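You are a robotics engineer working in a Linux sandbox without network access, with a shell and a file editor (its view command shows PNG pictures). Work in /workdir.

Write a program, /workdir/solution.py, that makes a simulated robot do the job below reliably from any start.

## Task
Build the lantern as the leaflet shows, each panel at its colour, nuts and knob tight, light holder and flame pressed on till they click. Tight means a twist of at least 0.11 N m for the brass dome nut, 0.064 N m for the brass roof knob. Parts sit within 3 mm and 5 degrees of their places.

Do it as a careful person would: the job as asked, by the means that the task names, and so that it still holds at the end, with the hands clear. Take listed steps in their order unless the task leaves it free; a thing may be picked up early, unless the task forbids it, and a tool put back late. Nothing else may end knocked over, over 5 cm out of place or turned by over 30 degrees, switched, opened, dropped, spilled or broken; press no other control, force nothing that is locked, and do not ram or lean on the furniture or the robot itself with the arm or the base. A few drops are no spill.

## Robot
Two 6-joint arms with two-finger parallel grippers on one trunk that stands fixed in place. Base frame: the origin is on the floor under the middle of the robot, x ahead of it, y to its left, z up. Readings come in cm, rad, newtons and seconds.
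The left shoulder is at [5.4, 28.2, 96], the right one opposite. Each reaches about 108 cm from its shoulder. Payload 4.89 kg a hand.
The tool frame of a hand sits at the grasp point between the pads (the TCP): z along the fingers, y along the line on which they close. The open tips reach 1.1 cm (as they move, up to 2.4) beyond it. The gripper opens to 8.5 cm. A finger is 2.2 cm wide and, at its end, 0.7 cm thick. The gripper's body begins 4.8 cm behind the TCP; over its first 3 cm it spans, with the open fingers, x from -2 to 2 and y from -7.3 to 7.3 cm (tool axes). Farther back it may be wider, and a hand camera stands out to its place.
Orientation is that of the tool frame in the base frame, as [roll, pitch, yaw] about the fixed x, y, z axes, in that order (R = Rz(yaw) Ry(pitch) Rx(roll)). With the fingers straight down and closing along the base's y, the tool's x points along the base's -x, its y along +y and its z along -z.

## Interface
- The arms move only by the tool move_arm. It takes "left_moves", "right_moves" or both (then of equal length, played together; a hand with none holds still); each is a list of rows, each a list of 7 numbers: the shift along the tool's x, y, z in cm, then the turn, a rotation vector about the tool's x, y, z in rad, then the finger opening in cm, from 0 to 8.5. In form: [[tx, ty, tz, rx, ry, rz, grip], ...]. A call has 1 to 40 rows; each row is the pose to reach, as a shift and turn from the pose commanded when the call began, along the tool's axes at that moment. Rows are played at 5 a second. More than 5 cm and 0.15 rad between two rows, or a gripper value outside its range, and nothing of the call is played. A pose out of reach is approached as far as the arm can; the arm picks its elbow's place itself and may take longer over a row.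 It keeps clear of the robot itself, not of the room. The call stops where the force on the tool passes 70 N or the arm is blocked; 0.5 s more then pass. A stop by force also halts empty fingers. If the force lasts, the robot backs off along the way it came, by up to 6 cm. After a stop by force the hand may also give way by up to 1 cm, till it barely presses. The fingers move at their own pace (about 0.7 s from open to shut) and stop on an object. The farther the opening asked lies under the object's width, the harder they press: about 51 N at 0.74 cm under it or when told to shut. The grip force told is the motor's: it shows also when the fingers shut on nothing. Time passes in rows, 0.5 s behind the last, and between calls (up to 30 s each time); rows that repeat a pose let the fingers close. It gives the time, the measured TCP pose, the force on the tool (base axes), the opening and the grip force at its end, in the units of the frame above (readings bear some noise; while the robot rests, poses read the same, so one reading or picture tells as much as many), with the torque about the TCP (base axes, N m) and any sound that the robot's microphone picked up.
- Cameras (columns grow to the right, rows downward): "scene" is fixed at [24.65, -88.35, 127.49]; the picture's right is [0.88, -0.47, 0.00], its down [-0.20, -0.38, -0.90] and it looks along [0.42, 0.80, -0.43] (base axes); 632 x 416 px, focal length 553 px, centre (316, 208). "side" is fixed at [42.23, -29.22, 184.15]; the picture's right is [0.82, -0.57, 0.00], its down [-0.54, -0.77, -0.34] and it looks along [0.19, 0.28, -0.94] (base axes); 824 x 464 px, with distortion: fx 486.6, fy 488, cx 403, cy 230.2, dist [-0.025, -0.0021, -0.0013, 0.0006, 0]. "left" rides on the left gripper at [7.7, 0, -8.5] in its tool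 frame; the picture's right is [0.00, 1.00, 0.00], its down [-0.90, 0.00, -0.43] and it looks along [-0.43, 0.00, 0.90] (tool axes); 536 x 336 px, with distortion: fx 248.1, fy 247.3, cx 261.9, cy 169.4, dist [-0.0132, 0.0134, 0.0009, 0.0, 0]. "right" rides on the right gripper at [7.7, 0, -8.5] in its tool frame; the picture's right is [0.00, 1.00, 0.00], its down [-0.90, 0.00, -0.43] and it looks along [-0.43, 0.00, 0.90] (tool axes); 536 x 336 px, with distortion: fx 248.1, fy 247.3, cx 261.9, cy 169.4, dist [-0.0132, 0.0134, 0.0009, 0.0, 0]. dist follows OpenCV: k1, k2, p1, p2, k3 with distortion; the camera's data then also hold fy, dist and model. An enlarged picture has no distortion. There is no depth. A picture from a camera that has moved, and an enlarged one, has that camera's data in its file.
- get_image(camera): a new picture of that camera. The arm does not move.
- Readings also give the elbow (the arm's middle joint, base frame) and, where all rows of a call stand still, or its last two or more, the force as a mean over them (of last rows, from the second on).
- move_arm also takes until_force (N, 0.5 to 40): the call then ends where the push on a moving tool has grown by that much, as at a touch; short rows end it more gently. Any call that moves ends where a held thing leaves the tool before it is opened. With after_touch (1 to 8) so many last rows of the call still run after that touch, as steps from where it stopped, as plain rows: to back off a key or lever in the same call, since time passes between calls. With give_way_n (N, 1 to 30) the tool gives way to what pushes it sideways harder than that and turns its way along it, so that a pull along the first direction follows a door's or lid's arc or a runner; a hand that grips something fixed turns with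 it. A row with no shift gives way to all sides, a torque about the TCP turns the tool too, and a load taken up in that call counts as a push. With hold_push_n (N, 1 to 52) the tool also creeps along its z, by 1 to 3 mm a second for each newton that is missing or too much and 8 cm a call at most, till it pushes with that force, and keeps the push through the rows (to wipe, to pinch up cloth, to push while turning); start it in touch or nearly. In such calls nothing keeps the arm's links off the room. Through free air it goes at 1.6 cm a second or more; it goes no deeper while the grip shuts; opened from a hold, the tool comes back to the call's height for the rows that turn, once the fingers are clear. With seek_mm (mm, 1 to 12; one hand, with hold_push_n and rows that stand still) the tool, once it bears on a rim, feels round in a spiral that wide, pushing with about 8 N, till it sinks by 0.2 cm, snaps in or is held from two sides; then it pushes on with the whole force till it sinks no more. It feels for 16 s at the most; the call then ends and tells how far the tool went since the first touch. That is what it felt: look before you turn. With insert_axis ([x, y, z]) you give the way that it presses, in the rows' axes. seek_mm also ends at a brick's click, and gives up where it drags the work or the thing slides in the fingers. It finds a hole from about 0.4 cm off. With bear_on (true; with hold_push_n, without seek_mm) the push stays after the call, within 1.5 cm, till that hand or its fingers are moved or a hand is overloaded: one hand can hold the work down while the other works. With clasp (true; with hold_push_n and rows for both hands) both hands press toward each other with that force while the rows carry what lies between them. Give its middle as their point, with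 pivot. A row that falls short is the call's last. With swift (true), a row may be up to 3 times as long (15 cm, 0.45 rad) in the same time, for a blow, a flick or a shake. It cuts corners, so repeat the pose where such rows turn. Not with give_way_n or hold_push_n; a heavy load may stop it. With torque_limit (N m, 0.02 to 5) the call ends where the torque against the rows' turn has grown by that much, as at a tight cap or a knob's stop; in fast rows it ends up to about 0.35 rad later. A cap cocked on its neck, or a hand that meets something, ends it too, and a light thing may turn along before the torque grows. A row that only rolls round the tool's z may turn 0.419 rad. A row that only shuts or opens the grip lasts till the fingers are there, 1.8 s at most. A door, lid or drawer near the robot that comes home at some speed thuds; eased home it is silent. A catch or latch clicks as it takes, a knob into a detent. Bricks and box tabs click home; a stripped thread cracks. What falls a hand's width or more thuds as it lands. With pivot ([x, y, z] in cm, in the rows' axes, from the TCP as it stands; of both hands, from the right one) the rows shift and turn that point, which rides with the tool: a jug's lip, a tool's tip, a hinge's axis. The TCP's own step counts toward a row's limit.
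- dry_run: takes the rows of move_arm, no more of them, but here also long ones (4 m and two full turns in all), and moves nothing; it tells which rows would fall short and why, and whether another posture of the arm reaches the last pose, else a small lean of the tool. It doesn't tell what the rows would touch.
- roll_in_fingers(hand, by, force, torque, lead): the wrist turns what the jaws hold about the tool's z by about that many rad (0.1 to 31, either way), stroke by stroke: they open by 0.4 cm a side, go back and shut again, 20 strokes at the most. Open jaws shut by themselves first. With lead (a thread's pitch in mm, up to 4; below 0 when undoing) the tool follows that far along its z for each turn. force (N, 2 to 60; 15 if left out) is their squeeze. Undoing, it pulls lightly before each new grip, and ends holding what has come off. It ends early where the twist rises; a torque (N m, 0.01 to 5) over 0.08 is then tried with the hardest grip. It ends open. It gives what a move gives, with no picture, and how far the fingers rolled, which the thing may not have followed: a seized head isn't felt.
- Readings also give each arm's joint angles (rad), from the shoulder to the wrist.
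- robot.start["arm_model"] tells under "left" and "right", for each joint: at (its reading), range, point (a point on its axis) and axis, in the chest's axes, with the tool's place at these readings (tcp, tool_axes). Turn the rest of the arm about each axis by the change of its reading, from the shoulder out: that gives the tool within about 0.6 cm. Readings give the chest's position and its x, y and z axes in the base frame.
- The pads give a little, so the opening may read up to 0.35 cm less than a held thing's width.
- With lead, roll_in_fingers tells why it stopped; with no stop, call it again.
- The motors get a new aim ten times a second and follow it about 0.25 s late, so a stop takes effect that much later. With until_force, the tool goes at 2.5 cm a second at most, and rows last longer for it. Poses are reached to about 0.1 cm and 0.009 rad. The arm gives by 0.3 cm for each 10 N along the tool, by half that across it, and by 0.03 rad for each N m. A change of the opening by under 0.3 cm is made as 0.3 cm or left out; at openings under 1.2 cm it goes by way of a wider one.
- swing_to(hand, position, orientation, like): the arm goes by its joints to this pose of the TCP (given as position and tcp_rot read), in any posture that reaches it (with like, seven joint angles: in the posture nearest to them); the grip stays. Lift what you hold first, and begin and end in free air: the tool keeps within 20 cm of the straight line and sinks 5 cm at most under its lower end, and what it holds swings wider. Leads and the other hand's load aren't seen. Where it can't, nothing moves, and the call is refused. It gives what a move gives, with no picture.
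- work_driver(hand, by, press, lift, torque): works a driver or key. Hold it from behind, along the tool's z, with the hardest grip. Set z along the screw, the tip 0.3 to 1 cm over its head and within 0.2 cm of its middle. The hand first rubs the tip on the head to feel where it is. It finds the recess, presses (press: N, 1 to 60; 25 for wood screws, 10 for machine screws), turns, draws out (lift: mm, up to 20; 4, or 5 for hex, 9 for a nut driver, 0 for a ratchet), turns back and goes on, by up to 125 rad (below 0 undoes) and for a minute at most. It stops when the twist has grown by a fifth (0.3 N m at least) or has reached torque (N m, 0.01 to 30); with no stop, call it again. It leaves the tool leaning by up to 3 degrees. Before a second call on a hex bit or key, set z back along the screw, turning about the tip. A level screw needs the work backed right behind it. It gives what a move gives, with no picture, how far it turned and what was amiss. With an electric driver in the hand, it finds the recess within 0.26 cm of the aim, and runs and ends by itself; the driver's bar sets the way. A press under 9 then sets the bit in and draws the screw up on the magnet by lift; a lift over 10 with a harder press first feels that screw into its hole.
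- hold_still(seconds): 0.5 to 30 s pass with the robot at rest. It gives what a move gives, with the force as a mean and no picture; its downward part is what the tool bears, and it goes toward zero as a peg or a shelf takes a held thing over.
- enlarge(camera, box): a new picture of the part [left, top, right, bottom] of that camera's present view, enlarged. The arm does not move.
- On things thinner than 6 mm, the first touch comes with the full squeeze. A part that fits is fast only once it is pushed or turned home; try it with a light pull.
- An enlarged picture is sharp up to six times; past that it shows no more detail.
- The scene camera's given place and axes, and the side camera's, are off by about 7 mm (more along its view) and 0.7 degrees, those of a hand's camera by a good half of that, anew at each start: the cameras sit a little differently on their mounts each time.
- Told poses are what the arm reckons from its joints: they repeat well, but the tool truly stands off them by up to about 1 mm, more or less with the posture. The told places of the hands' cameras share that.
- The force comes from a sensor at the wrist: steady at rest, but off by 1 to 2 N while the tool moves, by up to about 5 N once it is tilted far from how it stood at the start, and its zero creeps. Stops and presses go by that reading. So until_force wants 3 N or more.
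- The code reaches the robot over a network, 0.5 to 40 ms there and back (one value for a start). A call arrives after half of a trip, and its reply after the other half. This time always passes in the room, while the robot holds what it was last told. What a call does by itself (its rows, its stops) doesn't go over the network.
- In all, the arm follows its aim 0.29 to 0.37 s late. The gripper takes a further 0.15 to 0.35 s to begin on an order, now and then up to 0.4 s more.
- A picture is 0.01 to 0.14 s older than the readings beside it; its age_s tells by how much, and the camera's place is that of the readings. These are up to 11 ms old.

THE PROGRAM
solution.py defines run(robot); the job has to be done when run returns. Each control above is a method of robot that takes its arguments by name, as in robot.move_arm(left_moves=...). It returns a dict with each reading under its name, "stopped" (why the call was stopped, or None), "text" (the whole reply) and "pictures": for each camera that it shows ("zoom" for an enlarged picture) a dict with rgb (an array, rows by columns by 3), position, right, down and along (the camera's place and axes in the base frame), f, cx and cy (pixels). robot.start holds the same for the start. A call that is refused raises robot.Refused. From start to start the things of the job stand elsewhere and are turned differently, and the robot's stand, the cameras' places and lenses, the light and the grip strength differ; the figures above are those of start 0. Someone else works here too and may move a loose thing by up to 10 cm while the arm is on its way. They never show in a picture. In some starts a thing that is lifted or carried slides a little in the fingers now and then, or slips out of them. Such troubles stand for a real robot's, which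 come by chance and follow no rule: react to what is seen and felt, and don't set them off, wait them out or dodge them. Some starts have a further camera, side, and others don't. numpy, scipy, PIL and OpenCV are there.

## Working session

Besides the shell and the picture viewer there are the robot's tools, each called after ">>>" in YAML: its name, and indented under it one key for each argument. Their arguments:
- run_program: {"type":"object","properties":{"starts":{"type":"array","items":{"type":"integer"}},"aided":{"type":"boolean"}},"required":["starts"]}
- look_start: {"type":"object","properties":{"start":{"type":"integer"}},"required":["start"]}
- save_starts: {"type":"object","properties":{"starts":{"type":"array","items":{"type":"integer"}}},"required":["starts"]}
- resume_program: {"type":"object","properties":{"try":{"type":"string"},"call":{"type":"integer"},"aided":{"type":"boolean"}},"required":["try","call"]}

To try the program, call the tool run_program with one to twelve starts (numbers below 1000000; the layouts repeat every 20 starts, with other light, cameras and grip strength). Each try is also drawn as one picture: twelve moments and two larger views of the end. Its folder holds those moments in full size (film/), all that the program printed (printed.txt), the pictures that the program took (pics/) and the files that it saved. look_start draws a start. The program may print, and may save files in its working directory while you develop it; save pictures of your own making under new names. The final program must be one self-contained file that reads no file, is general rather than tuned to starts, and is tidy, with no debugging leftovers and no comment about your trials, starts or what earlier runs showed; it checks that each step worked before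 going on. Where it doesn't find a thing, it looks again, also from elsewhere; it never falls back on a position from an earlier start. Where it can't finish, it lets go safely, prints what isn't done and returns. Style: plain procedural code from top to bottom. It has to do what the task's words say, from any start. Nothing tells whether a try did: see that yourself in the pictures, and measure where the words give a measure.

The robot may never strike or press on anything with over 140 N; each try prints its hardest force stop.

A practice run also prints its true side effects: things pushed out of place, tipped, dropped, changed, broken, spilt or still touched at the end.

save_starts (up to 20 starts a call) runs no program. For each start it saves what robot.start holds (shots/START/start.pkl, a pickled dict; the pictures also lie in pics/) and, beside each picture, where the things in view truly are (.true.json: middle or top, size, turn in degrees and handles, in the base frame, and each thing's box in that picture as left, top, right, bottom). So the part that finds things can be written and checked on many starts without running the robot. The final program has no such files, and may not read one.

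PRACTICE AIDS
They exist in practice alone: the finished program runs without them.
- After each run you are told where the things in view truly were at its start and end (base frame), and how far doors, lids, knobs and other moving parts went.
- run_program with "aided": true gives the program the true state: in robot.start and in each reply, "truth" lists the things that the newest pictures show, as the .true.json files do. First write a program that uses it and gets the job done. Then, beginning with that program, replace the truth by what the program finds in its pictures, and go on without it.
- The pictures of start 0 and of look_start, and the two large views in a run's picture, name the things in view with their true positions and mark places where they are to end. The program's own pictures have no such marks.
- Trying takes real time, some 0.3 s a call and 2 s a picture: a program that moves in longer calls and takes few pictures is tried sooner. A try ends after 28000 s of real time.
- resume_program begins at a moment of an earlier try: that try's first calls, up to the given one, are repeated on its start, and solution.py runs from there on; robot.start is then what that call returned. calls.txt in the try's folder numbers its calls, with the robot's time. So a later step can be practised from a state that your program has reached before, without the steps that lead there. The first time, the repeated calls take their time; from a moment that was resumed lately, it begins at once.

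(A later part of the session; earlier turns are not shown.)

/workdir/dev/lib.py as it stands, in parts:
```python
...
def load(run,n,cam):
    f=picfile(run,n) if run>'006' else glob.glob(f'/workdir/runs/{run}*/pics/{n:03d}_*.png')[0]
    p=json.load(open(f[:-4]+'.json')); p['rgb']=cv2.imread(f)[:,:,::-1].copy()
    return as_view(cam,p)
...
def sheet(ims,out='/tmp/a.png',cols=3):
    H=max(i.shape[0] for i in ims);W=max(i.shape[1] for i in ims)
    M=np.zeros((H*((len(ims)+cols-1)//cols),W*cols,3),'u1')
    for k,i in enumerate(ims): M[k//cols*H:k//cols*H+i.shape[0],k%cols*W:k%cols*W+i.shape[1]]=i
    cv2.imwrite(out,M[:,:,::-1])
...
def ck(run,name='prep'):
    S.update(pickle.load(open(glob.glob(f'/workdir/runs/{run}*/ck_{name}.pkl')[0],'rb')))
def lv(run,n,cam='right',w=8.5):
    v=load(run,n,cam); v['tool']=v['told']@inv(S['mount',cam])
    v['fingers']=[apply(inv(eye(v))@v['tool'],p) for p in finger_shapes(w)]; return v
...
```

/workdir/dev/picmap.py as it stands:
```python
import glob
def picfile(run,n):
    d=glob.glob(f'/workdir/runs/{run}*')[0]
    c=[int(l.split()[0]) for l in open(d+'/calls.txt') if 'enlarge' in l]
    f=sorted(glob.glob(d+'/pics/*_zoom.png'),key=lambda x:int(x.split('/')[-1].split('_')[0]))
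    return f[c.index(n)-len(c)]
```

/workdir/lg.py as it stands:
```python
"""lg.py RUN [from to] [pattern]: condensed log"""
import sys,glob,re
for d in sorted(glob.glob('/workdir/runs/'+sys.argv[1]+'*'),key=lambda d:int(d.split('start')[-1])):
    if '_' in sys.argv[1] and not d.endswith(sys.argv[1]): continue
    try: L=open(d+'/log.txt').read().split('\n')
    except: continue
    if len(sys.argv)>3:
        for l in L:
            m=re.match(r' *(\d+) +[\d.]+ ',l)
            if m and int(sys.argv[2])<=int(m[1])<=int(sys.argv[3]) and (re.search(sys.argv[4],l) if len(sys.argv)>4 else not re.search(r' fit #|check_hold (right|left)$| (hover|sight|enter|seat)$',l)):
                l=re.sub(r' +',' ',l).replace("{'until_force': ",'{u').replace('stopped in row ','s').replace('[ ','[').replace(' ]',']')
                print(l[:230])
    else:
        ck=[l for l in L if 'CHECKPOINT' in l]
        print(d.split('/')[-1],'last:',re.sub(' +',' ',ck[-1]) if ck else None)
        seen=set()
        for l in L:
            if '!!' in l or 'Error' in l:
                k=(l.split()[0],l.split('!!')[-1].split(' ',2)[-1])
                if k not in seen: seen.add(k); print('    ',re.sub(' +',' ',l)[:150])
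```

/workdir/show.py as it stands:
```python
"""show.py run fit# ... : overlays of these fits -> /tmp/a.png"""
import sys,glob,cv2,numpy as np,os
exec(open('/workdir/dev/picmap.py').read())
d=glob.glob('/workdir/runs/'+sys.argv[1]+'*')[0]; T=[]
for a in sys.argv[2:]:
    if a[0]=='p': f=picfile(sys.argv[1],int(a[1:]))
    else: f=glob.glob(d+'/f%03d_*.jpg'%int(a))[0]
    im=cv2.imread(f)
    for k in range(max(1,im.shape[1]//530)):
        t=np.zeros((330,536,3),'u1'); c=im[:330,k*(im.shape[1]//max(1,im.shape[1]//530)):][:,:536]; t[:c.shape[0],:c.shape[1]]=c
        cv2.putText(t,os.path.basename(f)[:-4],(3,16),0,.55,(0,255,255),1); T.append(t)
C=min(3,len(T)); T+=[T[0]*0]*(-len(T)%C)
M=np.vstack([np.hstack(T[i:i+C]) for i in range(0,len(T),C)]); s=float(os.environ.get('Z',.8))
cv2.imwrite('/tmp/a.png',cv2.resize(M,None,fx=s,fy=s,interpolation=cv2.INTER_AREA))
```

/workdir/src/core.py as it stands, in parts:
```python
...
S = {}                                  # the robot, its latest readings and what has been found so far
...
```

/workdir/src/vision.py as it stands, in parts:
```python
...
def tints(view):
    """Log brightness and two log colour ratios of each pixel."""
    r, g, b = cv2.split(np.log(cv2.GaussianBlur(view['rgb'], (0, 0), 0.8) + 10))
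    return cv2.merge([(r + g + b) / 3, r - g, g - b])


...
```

```bash
cd /workdir && python3 lg.py 013_start1 30 84 | head -50; echo; python3 lg.py 013_start6 104 140 | head -40; echo; python3 lg.py 013_start19 120 250 'detect|meas|!!|take' | head -50
```

```text
 30 59.6 -> calibrate [84.68 4.49 74.7] yaw 0.0 tilt 0.0
 31 63.5 CHECKPOINT prep
 31 63.5 put_holder
 36 73.3 meas #3 base n2 sh 0.81 [86.2 -17.1 74.01] yaw -9.9 tilt 0.0 TRUE [86.2, -17.1] z74.0 y-100.0 t0
 38 76.9 detect holder 0.80(80,-33)
 42 84.3 meas #4 holder n2 sh 0.86 [79.8 -32.64 74.68] yaw 0.9 tilt 1.7 ag 0.75
 42 84.3 take right holder
 45 87.8 meas #5 holder n1 sh 0.86 [79.78 -32.7 74.65] yaw 0.9 tilt 0.1 
 45 87.8 meas #6 holder n4 sh 0.80 [79.81 -32.69 74.6] yaw 0.9 tilt 0.4 
 46 89.9 move r {u3.0} [79.86 -32.7 77.03] F [0.2 -0.1 0.2] w 5.92 | 
 49 92.7 -> check_hold [0.02 -0.04 2.43] yaw -150.0 tilt 179.5
 53 98.2 -> check_hold [-0.21 -0.06 2.62] yaw -150.0 tilt 179.5
 55 100.4 move r {u4.0} [86.08 -17.14 79.46] F [-0.1 0.3 -0.8] w 4.48 | 
 55 100.4 -> hover [85.96 -17.12 79.43] yaw -159.9 tilt 179.5
 58 104.9 move r {u5.0} [85.95 -17.16 78.67] F [0.2 0. 1.] w 4.48 | s9 TOUCH
 58 104.9 press
 59 107.6 move r {'hold_push_n': 12} [85.95 -17.16 78.67] F [-3.3 -1.1 11.4] w 4.48 | 
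 60 110.3 move r {'hold_push_n': 22} [85.93 -17.15 78.48] F [-6.3 -1.9 20.] w 4.48 | 
 61 113.0 move r {'hold_push_n': 34} [86.02 -17.13 78.02] F [-7.9 -0.9 32.4] w 4.44 | 
 62 115.6 move r {'hold_push_n': 48} [86.03 -17.13 78.01] F [-12.8 -3.6 45.7] w 4.44 | 
 63 118.3 move r {'hold_push_n': 52} [86.03 -17.13 78.] F [-13. -3.8 51.] w 4.44 | 
 67 122.7 draw_near
 75 139.5 meas #15 base n2 sh 0.02 [81.37 -17.2 74.] yaw -9.6 tilt 0.0 TRUE [84.0, -15.3] z74.0 y-92.0 t0
 75 139.5 !! sight the base on the lantern is not to be seen
 75 139.5 !! put_holder the base on the lantern is not to be seen
 77 142.1 put_holder
 82 149.4 meas #16 base n2 sh 0.01 [81.35 -17.19 74.] yaw -9.9 tilt 0.0 TRUE [84.0, -15.3] z74.0 y-92.0 t0
 82 149.4 !! sight the base on the lantern is not to be seen
 82 149.4 !! put_holder the base on the lantern is not to be seen
 84 152.1 put_holder

 104 170.3 CHECKPOINT light
 104 170.3 put_flame
 109 179.4 meas #16 light n2 sh 0.74 [79.49 -12.47 76.36] yaw 0.0 tilt 0.1 TRUE [79.5, -12.5] z76.3 y-30.0 t0
 111 182.3 detect flame 0.54(75,-42)
 115 189.6 meas #17 flame n2 sh 0.28 [74.96 -41.37 74.32] yaw -0.6 tilt 0.5 ag 0.36
 117 191.5 detect flame 0.56(75,-42)
 119 194.3 detect flame 0.65(75,-42)
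 121 197.5 detect flame 0.51(75,-43)L
 123 200.8 detect flame 
 125 204.9 detect flame 0.45(75,-42)
 129 212.2 meas #18 flame n2 sh 0.27 [74.94 -41.39 74.41] yaw -1.0 tilt 0.5 ag 0.39
 131 214.1 detect flame 0.50(75,-42)L
 133 217.0 detect flame 0.65(75,-42)
 135 220.2 detect flame 0.45(75,-43)L
 137 223.5 detect flame 
 137 223.5 !! put_flame the flame is not to be found
 139 226.8 put_flame

 125 214.0 meas #20 light n2 sh 0.71 [80. -13.05 76.56] yaw -5.3 tilt 0.1 TRUE [80.0, -13.1] z76.4 y24.0 t0
 127 216.8 detect flame 0.40(82,-56)L
 129 219.3 detect flame 0.60(82,-56)
 133 226.7 meas #21 flame n2 sh 0.33 [82.14 -56.41 74.14] yaw -0.1 tilt 0.7 ag 0.18
 135 228.4 detect flame 0.31(82,-56)
 137 231.7 detect flame 
 139 235.1 detect flame 
 141 239.2 detect flame 0.45(82,-56)L
 147 248.5 detect flame 0.52(82,-56)
 149 251.6 detect flame 
 151 254.8 detect flame 
 153 258.2 detect flame 
 153 258.2 !! put_flame the flame is not to be found
 160 270.6 meas #22 light n2 sh 0.68 [79.99 -13.05 76.56] yaw -5.4 tilt 0.1 TRUE [80.0, -13.1] z76.4 y24.0 t0
 162 274.1 detect flame 0.36(82,-56)L
 164 276.7 detect flame 0.73(82,-56)
 170 285.8 detect flame 0.47(81,-56)L
 172 288.9 detect flame 
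 174 292.3 detect flame 
 176 296.5 detect flame 
 178 299.0 detect flame 0.67(82,-56)
 184 308.1 detect flame 
 186 311.3 detect flame 
 188 314.7 detect flame 
 188 314.7 !! put_flame the flame is not to be found
 195 327.1 meas #23 light n2 sh 0.67 [79.99 -13.05 76.54] yaw -5.4 tilt 0.1 TRUE [80.0, -13.1] z76.4 y24.0 t0
 197 330.5 detect flame 
 199 333.1 detect flame 0.50(82,-56)
 203 340.6 meas #24 flame n2 sh 0.26 [82.1 -56.46 74.07] yaw 1.6 tilt 0.2 ag 0.21
 203 340.6 meas #25 flame n2 sh 0.79 [82.69 -56.58 74.76] yaw -60.3 tilt 90.9 ag 0.17
 203 340.6 take right flame
 206 344.4 meas #26 flame n1 sh 0.70 [82.68 -56.59 74.71] yaw -61.8 tilt 90.9 
 206 344.4 meas #27 flame n4 sh 0.73 [82.69 -56.59 74.7] yaw -66.2 tilt 90.8 
 228 383.9 detect flame 
 230 386.5 detect flame 
 232 389.6 detect flame 
 234 393.0 detect flame 
 236 396.9 detect flame 
 238 401.4 detect flame 
 240 404.2 detect flame 
 242 407.5 detect flame 
 244 410.9 detect flame 
 246 414.7 detect flame 
 246 414.7 !! put_flame the flame is not to be found
```

```bash
cd /workdir && python3 lg.py 013_start11 126 210 | head -70; ls runs/013_start11 | head -5; ls runs/013_start11 | grep -v '^f[0-9]'
```

```text
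 126 200.1 CHECKPOINT light
 126 200.1 put_flame
 131 209.3 meas #31 light n2 sh 0.66 [71.87 -8.57 76.42] yaw 0.9 tilt 0.1 TRUE [71.9, -8.6] z76.3 y-58.0 t0
 133 212.1 detect flame 0.61(57,-44)
 137 219.7 meas #32 flame n2 sh 0.29 [57.29 -44.28 74.3] yaw -1.9 tilt 1.2 ag 0.32
 137 219.7 meas #33 flame n2 sh 0.81 [57.75 -44.06 75.41] yaw 24.2 tilt 91.2 ag 0.46
 137 219.7 take right flame
 140 223.9 meas #34 flame n1 sh 0.76 [57.74 -44.1 75.36] yaw 24.0 tilt 91.1 
 140 223.9 meas #35 flame n4 sh 0.66 [57.75 -44.1 75.34] yaw 22.5 tilt 90.9 
 141 226.7 move r {u3.0} [55.72 -44.96 77.69] F [-0.8 0.3 -0.2] w 2.74 | s11 TOUCH
 143 229.7 !! take the fingers did not close on the flame
 143 229.7 !! put_flame the fingers did not close on the flame
 146 234.3 put_flame
 151 244.3 meas #36 light n2 sh 0.66 [71.86 -8.54 76.46] yaw 1.0 tilt 0.1 TRUE [71.9, -8.6] z76.3 y-58.0 t0
 153 247.0 detect flame 0.61(58,-45)
 157 254.7 meas #37 flame n2 sh 0.22 [58.01 -44.45 74.44] yaw 1.2 tilt 0.3 ag 0.41
 157 254.7 meas #38 flame n2 sh 0.89 [58.44 -44.13 75.37] yaw -62.3 tilt 89.8 ag 0.43
 157 254.7 take right flame
 160 259.1 meas #39 flame n1 sh 0.94 [58.44 -44.16 75.33] yaw -63.9 tilt 89.7 
 160 259.1 meas #40 flame n4 sh 0.82 [58.45 -44.15 75.32] yaw -67.3 tilt 89.5 
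 161 261.9 move r {u3.0} [56.64 -45.26 77.72] F [-0.8 0.4 -0.1] w 2.66 | s11 TOUCH
 163 264.9 !! take the fingers did not close on the flame
 163 264.9 !! put_flame the fingers did not close on the flame
 166 269.6 put_flame
 171 281.2 meas #41 light n2 sh 0.67 [71.87 -8.57 76.46] yaw 0.8 tilt 0.1 TRUE [71.9, -8.6] z76.3 y-58.0 t0
 173 284.0 detect flame 0.78(58,-45)L
 177 291.7 meas #42 flame n2 sh 0.25 [58.72 -44.45 74.28] yaw 1.1 tilt 0.6 ag 0.44
 177 291.7 meas #43 flame n2 sh 0.89 [59.09 -44.1 75.31] yaw -78.2 tilt 88.9 ag 0.52
 177 291.7 take right flame
 180 296.2 meas #44 flame n1 sh 0.84 [59.16 -44.07 75.32] yaw -79.8 tilt 88.8 
 180 296.2 meas #45 flame n4 sh 0.77 [59.11 -44.12 75.36] yaw -79.9 tilt 88.8 
 181 299.2 move r {u3.0} [57.64 -45.59 77.66] F [-1.3 -0.4 -0.3] w 2.66 | s12 TOUCH
 183 302.2 !! take the fingers did not close on the flame
 183 302.2 !! put_flame the fingers did not close on the flame
 186 307.3 put_flame
 192 319.6 meas #46 light n2 sh 0.68 [71.87 -8.56 76.47] yaw 0.8 tilt 0.1 TRUE [71.9, -8.6] z76.3 y-58.0 t0
 194 322.3 detect flame 0.64(59,-45)
 198 330.1 meas #47 flame n2 sh 0.20 [59.51 -44.59 74.39] yaw -1.1 tilt 0.7 ag 0.27
 198 330.1 meas #48 flame n2 sh 0.86 [59.87 -44.21 75.43] yaw 118.7 tilt 90.3 ag 0.46
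 198 330.1 take right flame
 201 334.9 meas #49 flame n1 sh 0.79 [59.9 -44.23 75.37] yaw 123.8 tilt 90.2 
 201 334.9 meas #50 flame n4 sh 0.75 [59.91 -44.22 75.36] yaw 132.5 tilt 90.0 
 205 341.3 move r {u3.0} [58.43 -45.86 77.54] F [-1.1 0.5 0.7] w 2.74 | s12 TOUCH
 207 344.6 move r {} [58.44 -45.82 77.75] F [-0.9 0.5 -0.4] w 0.0 | s3 (right hand): the held thing left the tool; the commanded pose is now the measured one
 207 344.6 !! take the load slipped out of the fingers
 207 344.6 !! put_flame the load slipped out of the fingers
 207 344.6 Traceback (most recent call last):
calls.txt
ck_holder.pkl
ck_light.pkl
ck_prep.pkl
f001_base.jpg
calls.txt
ck_holder.pkl
ck_light.pkl
ck_prep.pkl
film
film.png
log.txt
pics
printed.txt
res.txt
solution.py
```

```bash
cd /workdir && python3 lg.py 013_start1 46 75 . | head -40; sed -n '/^  4[6-9] /p;/^  [56][0-9] /p' runs/013_start1/res.txt | cut -c1-200; python3 show.py 013_start1 7 8 9 10 11 12 13 14 15
```

```text
 46 89.9 move r {u3.0} [79.86 -32.7 77.03] F [0.2 -0.1 0.2] w 5.92 | 
 48 92.7 hover
 48 92.7 check_hold right
 49 92.7 fit #7 holder n1 sh 0.79 [-0.01, -0.04, -0.01, 0.0, -0.01, -0.0]
 49 92.7 -> check_hold [0.02 -0.04 2.43] yaw -150.0 tilt 179.5
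 52 98.2 check_hold right
 53 98.2 fit #8 holder n1 sh 0.69 [-0.09, -0.03, -0.01, 0.0, 0.04, -0.0]
 53 98.2 fit #9 holder n1 sh 0.54 [0.35, 0.0, 0.05, -0.0, -0.21, 0.0]
 53 98.2 fit #10 holder n1 sh 0.87 [-0.25, -0.02, 0.19, -0.0, 0.02, 0.0]
 53 98.2 fit #11 holder n1 sh 0.54 [0.35, 0.0, 0.05, -0.0, -0.21, 0.0]
 53 98.2 fit #12 holder n1 sh 0.54 [0.34, 0.0, 0.06, -0.0, -0.21, 0.0]
 53 98.2 fit #13 holder n1 sh 0.54 [0.34, 0.0, 0.07, -0.0, -0.22, 0.0]
 53 98.2 fit #14 holder n1 sh 0.55 [0.34, 0.0, 0.06, -0.0, -0.22, 0.0]
 53 98.2 -> check_hold [-0.21 -0.06 2.62] yaw -150.0 tilt 179.5
 55 100.4 move r {u4.0} [86.08 -17.14 79.46] F [-0.1 0.3 -0.8] w 4.48 | 
 55 100.4 -> hover [85.96 -17.12 79.43] yaw -159.9 tilt 179.5
 58 104.9 move r {u5.0} [85.95 -17.16 78.67] F [0.2 0. 1.] w 4.48 | s9 TOUCH
 58 104.9 press
 59 107.6 move r {'hold_push_n': 12} [85.95 -17.16 78.67] F [-3.3 -1.1 11.4] w 4.48 | 
 60 110.3 move r {'hold_push_n': 22} [85.93 -17.15 78.48] F [-6.3 -1.9 20.] w 4.48 | 
 61 113.0 move r {'hold_push_n': 34} [86.02 -17.13 78.02] F [-7.9 -0.9 32.4] w 4.44 | 
 62 115.6 move r {'hold_push_n': 48} [86.03 -17.13 78.01] F [-12.8 -3.6 45.7] w 4.44 | 
 63 118.3 move r {'hold_push_n': 52} [86.03 -17.13 78.] F [-13. -3.8 51.] w 4.44 | 
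 67 122.7 draw_near
 70 130.4 sight
 75 139.5 meas #15 base n2 sh 0.02 [81.37 -17.2 74.] yaw -9.6 tilt 0.0 TRUE [84.0, -15.3] z74.0 y-92.0 t0
 75 139.5 !! sight the base on the lantern is not to be seen
 75 139.5 !! put_holder the base on the lantern is not to be seen
  46 r n7  move [ 0.    0.   -2.21] err mm [ 0.53 -0.42 -0.22] rot mrad [-0. -3. -1.] F [ 0.2 -0.1  0.2] w 5.92 0N {'until_force': 3.0}
  47 r n3  move [0. 0. 0.] err mm [ 0.53 -0.52 -0.12] rot mrad [-0. -0. -1.] F [ 0.2 -0.2  0.5] w 4.48 43N 
  48 r n2  move [0. 0. 3.] err mm [ 0.43 -0.22 -0.22] rot mrad [ 1. -2. -1.] F [ 0.3 -0.4 -1.4] w 4.48 43N 
  50 r n5  move [ 0.    0.   13.39] err mm [ 0.23 -0.42 -0.36] rot mrad [-0. -0. -1.] F [ 0.5  0.2 -1.3] w 4.48 42N 
  51 r n6  move [ 6.41 15.62 -0.02] err mm [ 0.58  0.11 -0.45] rot mrad [-1.  3.  1.] F [-0.3  0.6 -0.7] w 4.48 42N 
  52 r n5  move [  0.     0.   -13.19] err mm [ 0.78 -0.29  0.07] rot mrad [-3.  2.  1.] F [ 0.3  0.  -0.8] w 4.48 42N 
  54 r n2  move [-0.26 -0.08 -0.31] err mm [ 0.83 -0.3  -0.36] rot mrad [-1.  1.  0.] F [ 0.2  0.  -1.1] w 4.48 42N 
  55 r n2  move [ 0.   0.  -0.5] err mm [ 1.23 -0.2   0.34] rot mrad [-1.  1.  0.] F [-0.1  0.3 -0.8] w 4.48 42N {'until_force': 4.0}
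  56 r n2  move [-0.12  0.02  0.  ] err mm [ 0.43 -0.03 -0.16] rot mrad [ 1.  1. -2.] F [ 1.  -0.2 -0.6] w 4.48 42N 
  57 r n2  move [ 0.08 -0.02  0.  ] err mm [ 0.32 -0.22  0.14] rot mrad [-0.  1.  0.] F [ 0.2  0.  -1.2] w 4.48 42N 
  58 r n10 move [ 0.   0.  -1.4] err mm [ 0.32 -0.42  6.44] rot mrad [-0.  1.  0.] F [0.2 0.  1. ] w 4.48 43N {'until_force': 5.0}
  59 r n10 move [0. 0. 0.] err mm [ 0.32 -0.42  0.  ] rot mrad [ 1. -2.  0.] F [-3.3 -1.1 11.4] w 4.48 42N {'hold_push_n': 12}
  60 r n10 move [0. 0. 0.] err mm [ 0.12 -0.32 -1.9 ] rot mrad [ 1. -2.  0.] F [-6.3 -1.9 20. ] w 4.48 42N {'hold_push_n': 22}
  61 r n10 move [0. 0. 0.] err mm [ 1.02 -0.12 -6.5 ] rot mrad [ 1. -2.  2.] F [-7.9 -0.9 32.4] w 4.44 42N {'hold_push_n': 34}
  62 r n10 move [0. 0. 0.] err mm [ 0.1  0.  -0.1] rot mrad [-0.  1.  2.] F [-12.8  -3.6  45.7] w 4.44 42N {'hold_push_n': 48}
  63 r n10 move [0. 0. 0.] err mm [ 0.1  0.  -0.2] rot mrad [-0.  1.  0.] F [-13.   -3.8  51. ] w 4.44 42N {'hold_push_n': 52}
  64 r n2  move [0.   0.   1.53] err mm [  0.1   0.  -15.4] rot mrad [-2.  3.  0.] F [-5.5 -1.1 22.6] w 4.44 42N 
  65 r n2  move [0.   0.   0.68] err mm [ 0.    0.   -6.78] rot mrad [-1. -1.  0.] F [-0.7  1.3 11.6] w 4.44 41N 
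  66 r n2  move [0.   0.   0.35] err mm [ 0.    0.   -3.38] rot mrad [-1.  1.  0.] F [-0.5  0.   4.8] w 4.44 42N 
  67 r n2  move [0.   0.   0.14] err mm [-0.3  -0.3  -4.82] rot mrad [-1.  1.  0.] F [ 0.2 -0.2  2.5] w 4.44 42N 
  68 r n14 move [-5.  0.  0.] err mm [0.6 0.8 0.5] rot mrad [-9.  7.  2.] F [3.6 2.  3.2] w 4.44 42N 
  69 r n3  move [0. 0. 0.] err mm [0.4 0.7 0.2] rot mrad [-16.  16.   4.] F [ 1.8 -0.5  0.4] w 5.68 0N 
```

View /tmp/a.png

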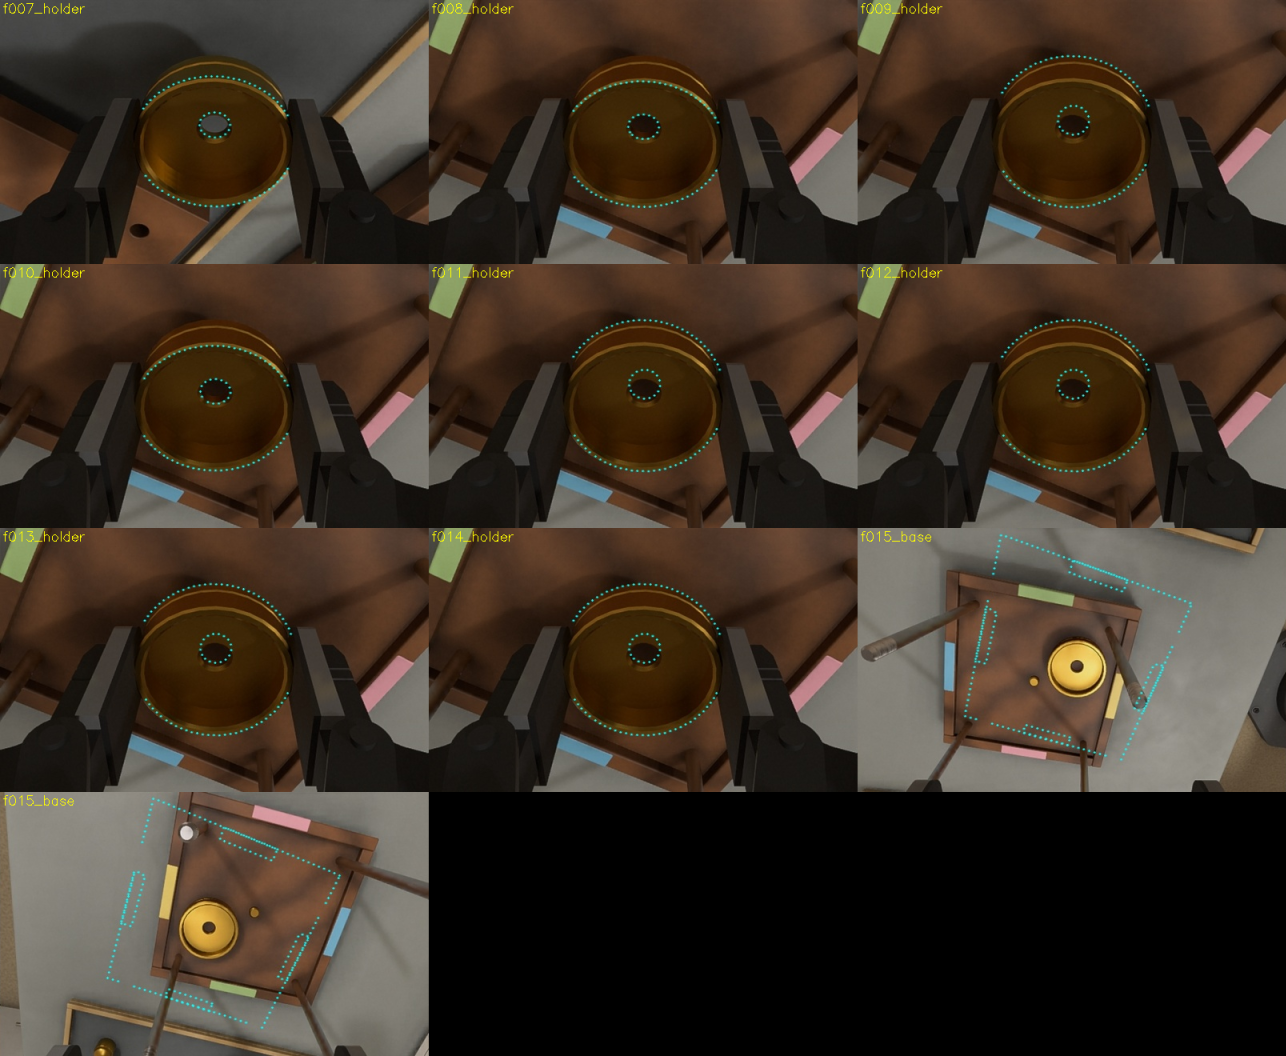

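```bash
cd /workdir && for s in 0 2 6 11 19; do echo == $s; python3 lg.py 013_start$s 30 110 'meas #[0-9]+ base|-> check_hold|hold_push|u5.0|put_light' | awk '/put_light/{exit} {print}' | cut -c1-170; done
```

```text
== 0
 36 64.0 meas #3 base n2 sh 0.88 [74.26 -12.26 73.99] yaw -3.0 tilt 0.1 TRUE [74.2, -12.2] z74.0 y-93.0 t0
 51 84.8 -> check_hold [-0.11 -0.02 2.44] yaw -180.0 tilt 179.1
 55 90.1 -> check_hold [-0.08 -0.02 2.46] yaw -180.0 tilt 178.0
 60 98.5 move r {'hold_push_n': 12} [74.14 -12.3 78.37] F [-3.4 -1.4 12.8] w 4.47 | 
 61 101.2 move r {'hold_push_n': 22} [74.1 -12.3 78.24] F [-6.1 -2.4 21.6] w 4.47 | heard: snap
 71 116.7 meas #15 base n2 sh 0.87 [74.17 -12.29 73.98] yaw -2.7 tilt 0.0 TRUE [74.1, -12.2] z74.0 y-93.0 t0
== 2
 36 63.9 meas #3 base n2 sh 0.87 [76.19 -16.09 74.05] yaw 1.8 tilt 0.1 TRUE [76.2, -16.1] z74.0 y-88.0 t0
 49 82.5 -> check_hold [-0.02 0. 2.5] yaw 180.0 tilt 179.2
 53 87.8 -> check_hold [-0. 0.03 2.51] yaw 179.9 tilt 178.1
 57 95.1 move r {'hold_push_n': 12} [76.18 -16.08 78.47] F [-2.3 -0.3 10.4] w 4.46 | 
 58 97.8 move r {'hold_push_n': 22} [76.18 -16.08 78.46] F [-5.5 -0.9 20.5] w 4.46 | 
 59 100.5 move r {'hold_push_n': 34} [76.15 -16.09 78.35] F [-11.7 -1.5 31.4] w 4.46 | heard: snap
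 70 117.5 meas #15 base n2 sh 0.87 [76.19 -16.09 74.05] yaw 1.8 tilt 0.1 TRUE [76.2, -16.1] z74.0 y-88.0 t0
== 6
 36 67.9 meas #3 base n2 sh 0.86 [80.97 -12.51 74.07] yaw -0.1 tilt 0.0 TRUE [81.0, -12.5] z74.0 y-90.0 t0
 51 88.9 -> check_hold [-0. 0.05 2.44] yaw 180.0 tilt 179.7
 55 94.0 -> check_hold [-0.04 0.04 2.44] yaw 180.0 tilt 178.2
 59 101.2 move r {'hold_push_n': 12} [80.89 -12.52 78.43] F [-2.7 -0.1 11.] w 4.49 | 
 60 103.8 move r {'hold_push_n': 22} [80.89 -12.52 78.42] F [-6.6 -1.5 22.5] w 4.49 | 
 61 106.5 move r {'hold_push_n': 34} [80.89 -12.51 78.41] F [-10.2 -2.5 32.1] w 4.49 | 
 62 109.1 move r {'hold_push_n': 48} [80.85 -12.51 78.3] F [-15.9 -4.2 46.8] w 4.49 | heard: snap
 74 127.1 meas #9 base n2 sh 0.86 [79.51 -12.48 74.05] yaw -0.2 tilt 0.0 TRUE [79.5, -12.5] z74.0 y-90.0 t0
== 11
 36 64.7 meas #3 base n2 sh 0.87 [72. -8.7 74.1] yaw 0.9 tilt 0.0 TRUE [72.0, -8.7] z74.0 y-89.0 t0
 53 93.3 meas #6 base n2 sh 0.86 [72.01 -8.69 74.08] yaw 1.0 tilt 0.1 TRUE [72.0, -8.7] z74.0 y-89.0 t0
 68 113.9 -> check_hold [-0.02 -0.01 2.47] yaw -180.0 tilt 179.2
 72 119.2 -> check_hold [-0.08 -0.03 2.45] yaw -180.0 tilt 178.7
 81 132.2 move r {'hold_push_n': 12} [71.91 -8.71 78.47] F [-0.2 -1.9 10.5] w 4.46 | 
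 82 134.9 move r {'hold_push_n': 22} [71.93 -8.71 78.46] F [-5.3 -2.4 20.7] w 4.46 | 
 83 137.6 move r {'hold_push_n': 34} [71.91 -8.71 78.36] F [-8.6 -4. 31.3] w 4.46 | heard: snap
 94 154.5 meas #18 base n2 sh 0.86 [71.98 -8.71 74.1] yaw 0.9 tilt 0.1 TRUE [72.0, -8.7] z74.0 y-89.0 t0
== 19
 36 68.8 meas #3 base n2 sh 0.81 [86.35 -13.02 74.06] yaw -3.5 tilt 0.1 TRUE [86.4, -13.0] z74.0 y-93.0 t0
 56 101.9 meas #7 base n2 sh 0.81 [86.34 -13.02 74.07] yaw -3.5 tilt 0.0 TRUE [86.4, -13.0] z74.0 y-93.0 t0
 69 121.2 -> check_hold [-0. 0. 2.42] yaw -135.0 tilt 179.8
 73 126.5 -> check_hold [-0.06 -0.02 2.41] yaw -135.0 tilt 178.4
 77 133.7 move r {'hold_push_n': 12} [86.25 -13.04 78.41] F [-2.9 -0.9 10.3] w 4.48 | 
 78 136.4 move r {'hold_push_n': 22} [86.26 -13.05 78.39] F [-5.8 -2.2 20.7] w 4.48 | 
 79 139.0 move r {'hold_push_n': 34} [86.37 -13.03 77.98] F [-7.5 -1. 32.8] w 4.48 | 
 80 141.7 move r {'hold_push_n': 48} [86.37 -13.03 77.98] F [-13. -4.1 46.] w 4.48 | 
 81 144.3 move r {'hold_push_n': 52} [86.37 -13.03 77.98] F [-14.4 -4.8 51.5] w 4.48 | 
 93 165.8 meas #13 base n2 sh 0.82 [80. -13.05 74.06] yaw -5.2 tilt 0.1 TRUE [80.0, -13.1] z74.0 y-95.0 t0
```

```bash
cd /workdir && for s in 0 1 2 6 11 19; do grep -m1 hold_push runs/013_start$s/res.txt | grep -o 'w [0-9.]* [0-9]*N'; done; python3 - <<'E'
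import os
os.environ['PARTS']='core motion vision parts detect'
exec(open('dev/lib.py').read())
ims=[]
for run,calls in (('013_start6',(111,113,115)),('013_start19',(129,131,133)),('013_start11',(135,137,140))):
    for c in calls:
        try: ims.append(load(run,c,'right')['rgb'].astype('u1'))
        except Exception as e: print(run,c,e)
sheet([cv2.resize(i,None,fx=.8,fy=.8,interpolation=cv2.INTER_AREA) for i in ims])
E
```

```text
w 4.47 50N
w 4.48 42N
w 4.46 39N
w 4.49 38N
w 4.46 37N
w 4.48 46N
```

View /tmp/a.png

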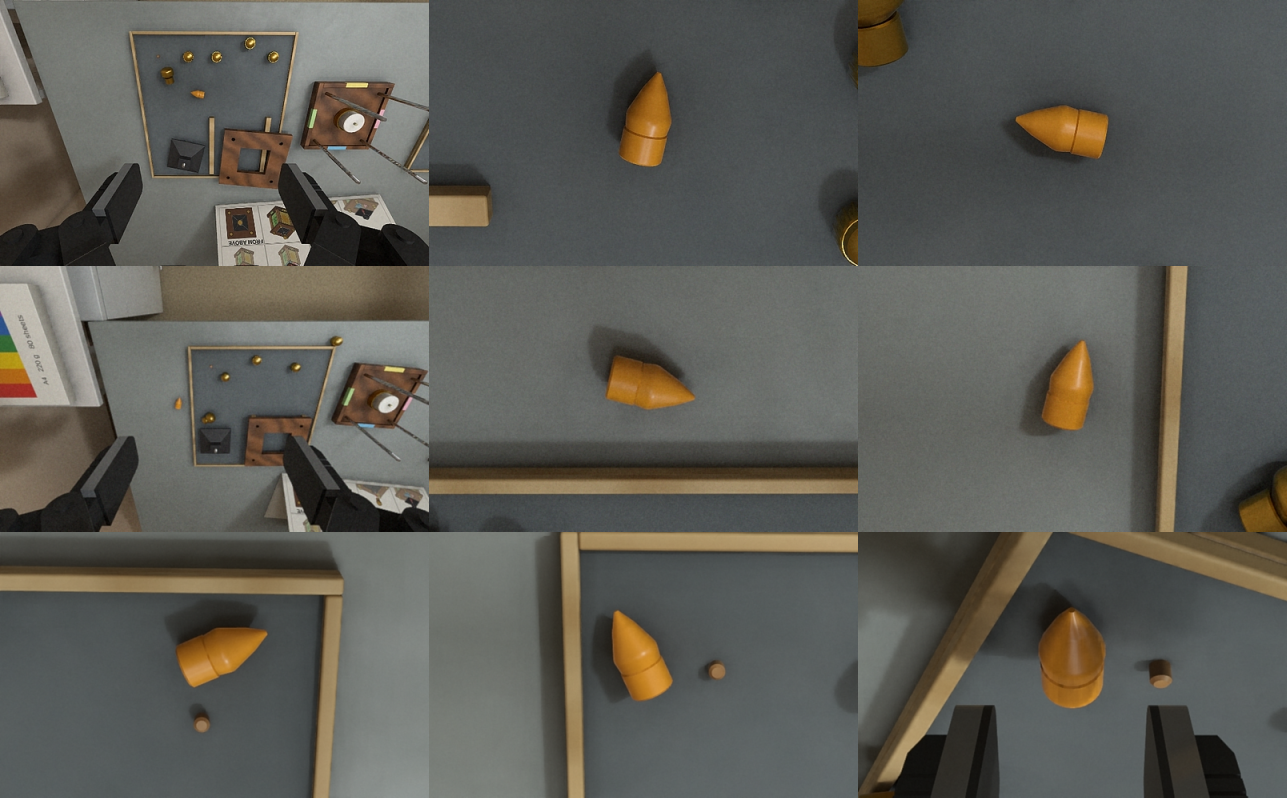

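```bash
cd /workdir && ls runs; for r in 008_start0 009_start0 010_start0 013_start0 013_start2; do echo == $r; python3 lg.py $r 0 999 'flame|set_down|free_place' | cut -c1-150 | head -24; done
```

```text
002_start0
003_start0
004_start0
005_start0
006_start0
006_start1
006_start11
006_start13
006_start17
006_start6
007_start0
008_start0
009_start0
010_start0
011_start0
011_start3
011_start5
012_start5
013_start0
013_start1
013_start11
013_start19
013_start2
013_start6
== 008_start0
== 009_start0
== 010_start0
 75 112.8 put_flame
 77 115.2 detect flame 0.80(74,-44)L
 81 122.0 meas #12 flame n2 sh 0.34 [74.42 -44.01 74.55] yaw 0.1 tilt 0.6 
 81 122.0 meas #13 flame n2 sh 0.93 [74.99 -44.02 75.3] yaw -175.1 tilt 89.5 
 81 122.0 take right flame
 84 125.0 meas #14 flame n1 sh 0.92 [75.04 -44.02 75.28] yaw -175.6 tilt 89.4 
 84 125.0 meas #15 flame n4 sh 0.91 [74.99 -44.02 75.32] yaw -175.7 tilt 89.3 
 89 133.2 stand right flame
 90 133.2 fit #16 flame n1 sh 0.75 [0.04, 0.01, 0.02, -0.0, 0.01, -0.0]
 90 133.2 free_place right flame
 91 134.6 !! free_place the right hand was stopped on its way: s5 (right hand): the held thing left the tool; the commanded pose is now the measured o
 91 134.6 !! put_flame the right hand was stopped on its way: s5 (right hand): the held thing left the tool; the commanded pose is now the measured on
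 92 135.8 put_flame
 96 142.6 !! check_hold the flame slipped out of the fingers
 96 142.6 !! put_flame the flame slipped out of the fingers
 97 143.9 put_flame
 99 146.4 detect flame 0.58(73,-45)
 103 153.1 meas #18 flame n2 sh 0.29 [72.42 -45.07 74.53] yaw -1.7 tilt 0.3 
 103 153.1 meas #19 flame n2 sh 0.52 [72.44 -44.34 75.37] yaw 97.7 tilt 90.2 
 103 153.1 take right flame
 106 158.6 meas #20 flame n1 sh 0.50 [72.4 -44.29 75.44] yaw 95.8 tilt 90.2 
 106 158.6 meas #21 flame n4 sh 0.49 [72.4 -44.37 75.51] yaw 95.3 tilt 90.3 
 113 168.8 stand right flame
 114 168.8 fit #22 flame n1 sh 0.54 [0.01, -0.0, 0.0, 0.0, 0.0, 0.0]
== 013_start0
 98 157.6 put_flame
 105 169.5 detect flame 0.71(74,-44)L
 109 176.9 meas #29 flame n2 sh 0.33 [74.37 -44.01 74.61] yaw -3.1 tilt 0.4 ag 0.52
 109 176.9 meas #30 flame n2 sh 0.93 [74.99 -44.03 75.19] yaw 127.9 tilt 89.1 ag 0.54
 109 176.9 take right flame
 112 180.4 meas #31 flame n1 sh 0.90 [75.07 -44. 75.24] yaw 127.4 tilt 89.1 
 112 180.4 meas #32 flame n4 sh 0.70 [74.97 -44. 75.3] yaw 125.8 tilt 89.2 
 116 187.7 set_down right
 117 187.7 fit #33 flame n1 sh 0.57 [0.02, 0.01, 0.01, -0.0, 0.01, -0.0]
 117 187.7 fit #34 flame n1 sh 0.61 [-0.05, 0.01, 0.01, -0.0, 0.04, -0.0]
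 117 187.7 fit #35 flame n1 sh 0.61 [-0.05, 0.01, 0.01, -0.0, 0.04, 0.0]
 117 187.7 fit #36 flame n1 sh 0.60 [-0.03, 0.02, -0.02, -0.0, 0.04, 0.0]
 117 187.7 fit #37 flame n1 sh 0.60 [-0.03, 0.02, -0.02, -0.0, 0.04, 0.0]
 117 187.7 fit #38 flame n1 sh 0.34 [-0.04, 0.0, 0.09, -0.0, 0.2, -0.0]
 117 187.7 fit #39 flame n1 sh 0.60 [-0.04, 0.01, -0.02, -0.0, 0.04, 0.0]
 117 187.7 free_place right flame
 120 191.3 -> free_place [59.11 -59.73 76.96] yaw 51.6 tilt 119.8
 123 199.2 fit #40 flame n1 sh 0.64 [0.01, -0.01, 0.0, -0.0, 0.0, -0.0]
 123 199.2 fit #41 flame n1 sh 0.63 [-0.01, -0.01, 0.03, 0.0, 0.0, -0.0]
 123 199.2 fit #42 flame n1 sh 0.63 [-0.01, -0.01, 0.03, 0.0, 0.0, -0.0]
 123 199.2 fit #43 flame n1 sh 0.63 [-0.01, -0.01, 0.03, 0.0, 0.0, -0.0]
 123 199.2 fit #44 flame n1 sh 0.52 [-0.16, -0.01, 0.1, 0.0, 0.23, 0.0]
 123 199.2 fit #45 flame n1 sh 0.51 [-0.09, -0.01, 0.08, 0.0, 0.21, 0.0]
 123 199.2 fit #46 flame n1 sh 0.63 [-0.01, -0.01, 0.03, 0.0, 0.0, -0.0]
== 013_start2
 99 159.6 put_flame
 106 171.8 detect flame 0.75(61,-48)L
 110 179.2 meas #23 flame n2 sh 0.22 [60.35 -49.01 74.74] yaw -0.0 tilt 0.1 ag 0.46
 110 179.2 meas #24 flame n2 sh 0.91 [60.03 -49.49 75.33] yaw 142.0 tilt 89.8 ag 0.58
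 110 179.2 take right flame
 113 185.7 meas #25 flame n1 sh 0.77 [60.1 -49.52 75.32] yaw 142.1 tilt 89.8 
 113 185.7 meas #26 flame n4 sh 0.61 [60.07 -49.52 75.29] yaw 140.7 tilt 89.7 
 118 193.8 set_down right
 119 193.8 fit #27 flame n1 sh 0.57 [0.03, 0.02, 0.01, -0.0, 0.01, -0.0]
 119 193.8 fit #28 flame n1 sh 0.62 [-0.03, 0.03, 0.09, -0.0, 0.01, -0.0]
 119 193.8 fit #29 flame n1 sh 0.61 [-0.03, 0.03, 0.08, -0.0, 0.02, -0.0]
 119 193.8 fit #30 flame n1 sh 0.59 [-0.03, 0.03, 0.08, -0.0, 0.01, -0.0]
 119 193.8 fit #31 flame n1 sh 0.62 [-0.03, 0.03, 0.09, -0.0, 0.01, -0.0]
 119 193.8 fit #32 flame n1 sh 0.43 [-0.11, 0.01, 0.12, -0.0, 0.24, -0.0]
 119 193.8 fit #33 flame n1 sh 0.61 [-0.03, 0.03, 0.08, -0.0, 0.02, -0.0]
 119 193.8 free_place right flame
 122 200.3 -> free_place [76.32 -63.1 76.99] yaw 28.6 tilt 119.8
 125 208.9 fit #34 flame n1 sh 0.70 [0.01, 0.02, 0.0, -0.0, 0.0, -0.0]
 125 208.9 fit #35 flame n1 sh 0.71 [-0.03, 0.02, 0.07, -0.0, -0.0, -0.0]
 125 208.9 fit #36 flame n1 sh 0.52 [-0.13, 0.01, 0.09, -0.0, 0.24, -0.0]
 125 208.9 fit #37 flame n1 sh 0.71 [-0.03, 0.02, 0.07, -0.0, -0.0, -0.0]
 125 208.9 fit #38 flame n1 sh 0.47 [-0.13, 0.01, 0.09, -0.0, 0.24, -0.0]
 125 208.9 fit #39 flame n1 sh 0.45 [-0.13, 0.01, 0.1, -0.0, 0.23, -0.0]
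 125 208.9 fit #40 flame n1 sh 0.45 [-0.13, 0.01, 0.1, -0.0, 0.23, -0.0]
```

```bash
cd /workdir && python3 - <<'E'
import os
exec(open('dev/lib.py').read())
for run,calls in (('013_start6',(111,113,115)),('013_start19',(129,131,133)),('013_start11',(135,137,140))):
    ck(run,'light')
    print(run,S['grey','right'])
    for c in calls[1:]:
        v=lv(run,c)
        t=tints(v)-S['grey','right']; light,u,vv=cv2.split(t)
        col=np.hypot(u,vv); hue=np.degrees(np.arctan2(vv,u))
        H,W=col.shape
        m=(col>0.6); m[:,:W//3]=0; m[:,2*W//3:]=0; m[:H//5]=0; m[4*H//5:]=0
        q=lambda a:np.percentile(a[m],[5,25,50,75,95]).round(2)
        print(c,m.sum(),'hue',q(hue),'col',q(col),'bright',q(light+(2*u+vv)/3))
E
```

```text
013_start6 [ 5.089 -0.024  0.023]
113 4649 hue [57.52 64.46 67.04 68.27 70.05] col [0.69 1.05 1.16 1.21 1.27] bright [-0.49 -0.11  0.05  0.12  0.21]
115 4926 hue [58.62 64.69 67.56 68.87 70.  ] col [0.72 1.   1.16 1.22 1.28] bright [-0.23 -0.02  0.09  0.16  0.24]
013_start19 [ 5.13  -0.036  0.018]
131 4676 hue [56.36 61.52 64.86 67.26 70.03] col [0.67 0.9  1.07 1.14 1.26] bright [-0.45 -0.15  0.01  0.09  0.15]
133 4471 hue [57.52 63.65 66.79 68.47 70.03] col [0.71 1.01 1.13 1.2  1.27] bright [-0.29 -0.03  0.08  0.14  0.22]
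013_start11 [ 5.105 -0.039  0.025]
137 5114 hue [58.25 64.61 67.2  68.84 69.86] col [0.74 0.98 1.12 1.18 1.25] bright [-0.14  0.08  0.2   0.27  0.32]
140 6922 hue [53.13 60.01 62.96 65.29 66.63] col [0.66 0.87 1.   1.08 1.2 ] bright [-0.47 -0.24 -0.15 -0.04  0.11]
```

```bash
cd /workdir && for s in 0 2; do echo == $s; python3 lg.py 013_start$s 118 175 'meas #[0-9]+ (flame|light)|-> check_hold|hold_push|u4.0|u3.0|put_post' | awk '/put_post/{exit} {print}' | cut -c1-170; done; python3 lg.py 013_start2 440 530 'meas|!!|put_' | cut -c1-170
```

```text
== 0
 123 199.2 -> check_hold [-1.11 0.01 2.69] yaw 2.6 tilt 115.5
 132 218.6 meas #47 flame n2 sh 0.88 [60.3 -58.32 74.02] yaw -2.2 tilt 1.2 ag 0.16
 135 222.8 meas #48 flame n1 sh 0.90 [60.23 -58.24 74.02] yaw -2.2 tilt 0.0 
 135 222.8 meas #49 flame n4 sh 0.65 [60.21 -58.27 74.1] yaw -2.3 tilt 0.1 
 140 229.3 -> check_hold [-0.07 0.01 2.81] yaw -120.0 tilt 179.3
 144 236.0 -> check_hold [-0.07 0.01 2.8] yaw -120.0 tilt 179.5
 150 245.0 move r {'hold_push_n': 12} [74.1 -12.33 81.57] F [-1.4 1.4 12.1] w 1.27 | 
 151 247.6 move r {'hold_push_n': 22} [74.13 -12.28 81.47] F [-5. 0.2 22.7] w 1.27 | heard: snap
== 2
 119 193.8 -> check_hold [-1.03 0.03 2.92] yaw -7.7 tilt 115.5
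 125 208.9 -> check_hold [-1.01 0.05 2.93] yaw -7.8 tilt 115.7
 134 229.3 meas #41 flame n2 sh 0.79 [78.06 -62.15 74.06] yaw -1.2 tilt 0.9 ag 0.20
 137 233.2 meas #42 flame n1 sh 0.92 [78.1 -62.08 74.07] yaw -1.2 tilt 0.0 
 137 233.2 meas #43 flame n4 sh 0.68 [78.12 -62.12 73.98] yaw -1.1 tilt 0.0 
 142 239.9 -> check_hold [0.04 0.05 2.68] yaw 135.0 tilt 180.0
 146 246.4 -> check_hold [0.04 0.06 2.69] yaw 135.0 tilt 179.6
 150 253.5 move r {'hold_push_n': 12} [76.28 -16.17 81.5] F [-2.2 1.9 11.8] w 1.33 | 
 151 256.2 move r {'hold_push_n': 22} [76.26 -16.16 81.39] F [-5.2 0.8 21.9] w 1.33 | heard: snap
 451 779.8 put_panel yellow
 458 788.9 meas #136 post n2 sh 0.44 [71.42 -21.23 75.8] yaw 89.6 tilt 0.1 TRUE [71.5, -21.2] z75.8 y-1.0 t0
 458 788.9 !! sight the post on the lantern is not to be seen
 458 788.9 !! put_panel the post on the lantern is not to be seen
 460 791.7 put_panel yellow
 467 799.0 meas #137 post n2 sh 0.48 [71.45 -21.23 75.76] yaw 91.0 tilt 0.2 TRUE [71.5, -21.2] z75.8 y-1.0 t0
 467 799.0 meas #138 post n2 sh 0.58 [71.16 -11.14 75.79] yaw 1.8 tilt 0.4 TRUE [71.3, -11.2] z75.8 y-89.0 t0
 474 813.9 meas #139 yellow n2 sh 0.75 [77.64 23.82 74.73] yaw 174.1 tilt 0.3 TRUE [77.6, 23.9] z74.6 y-96.0 t0 ag 0.83
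 477 819.9 meas #140 yellow n1 sh 0.96 [77.64 23.77 74.72] yaw 174.0 tilt 0.0 TRUE [77.6, 23.9] z74.6 y-96.0 t0
 477 819.9 meas #141 yellow n4 sh 0.84 [77.65 23.82 74.72] yaw 174.0 tilt 0.1 TRUE [77.6, 23.9] z74.6 y-96.0 t0
 488 839.9 meas #142 yellow n2 sh 0.94 [64.54 -2.12 91.5] yaw -180.0 tilt 0.8 TRUE [64.6, -2.1] z91.3 y-90.0 t1
 516 883.2 put_panel blue
 523 891.5 meas #145 post n2 sh 0.59 [81.18 -10.87 76.01] yaw -89.8 tilt 0.0 TRUE [81.2, -10.9] z75.8 y-179.0 t0
 523 891.5 meas #146 post n2 sh 0.38 [81.42 -21.01 75.79] yaw -178.8 tilt 0.1 TRUE [81.4, -21.0] z75.8 y-178.0 t0
 523 891.5 !! sight the post on the lantern is not to be seen
 523 891.5 !! put_panel the post on the lantern is not to be seen
 525 894.6 put_panel blue
```

```bash
cd /workdir && python3 show.py 013_start2 136 145 146
```

```text
(no output)
```

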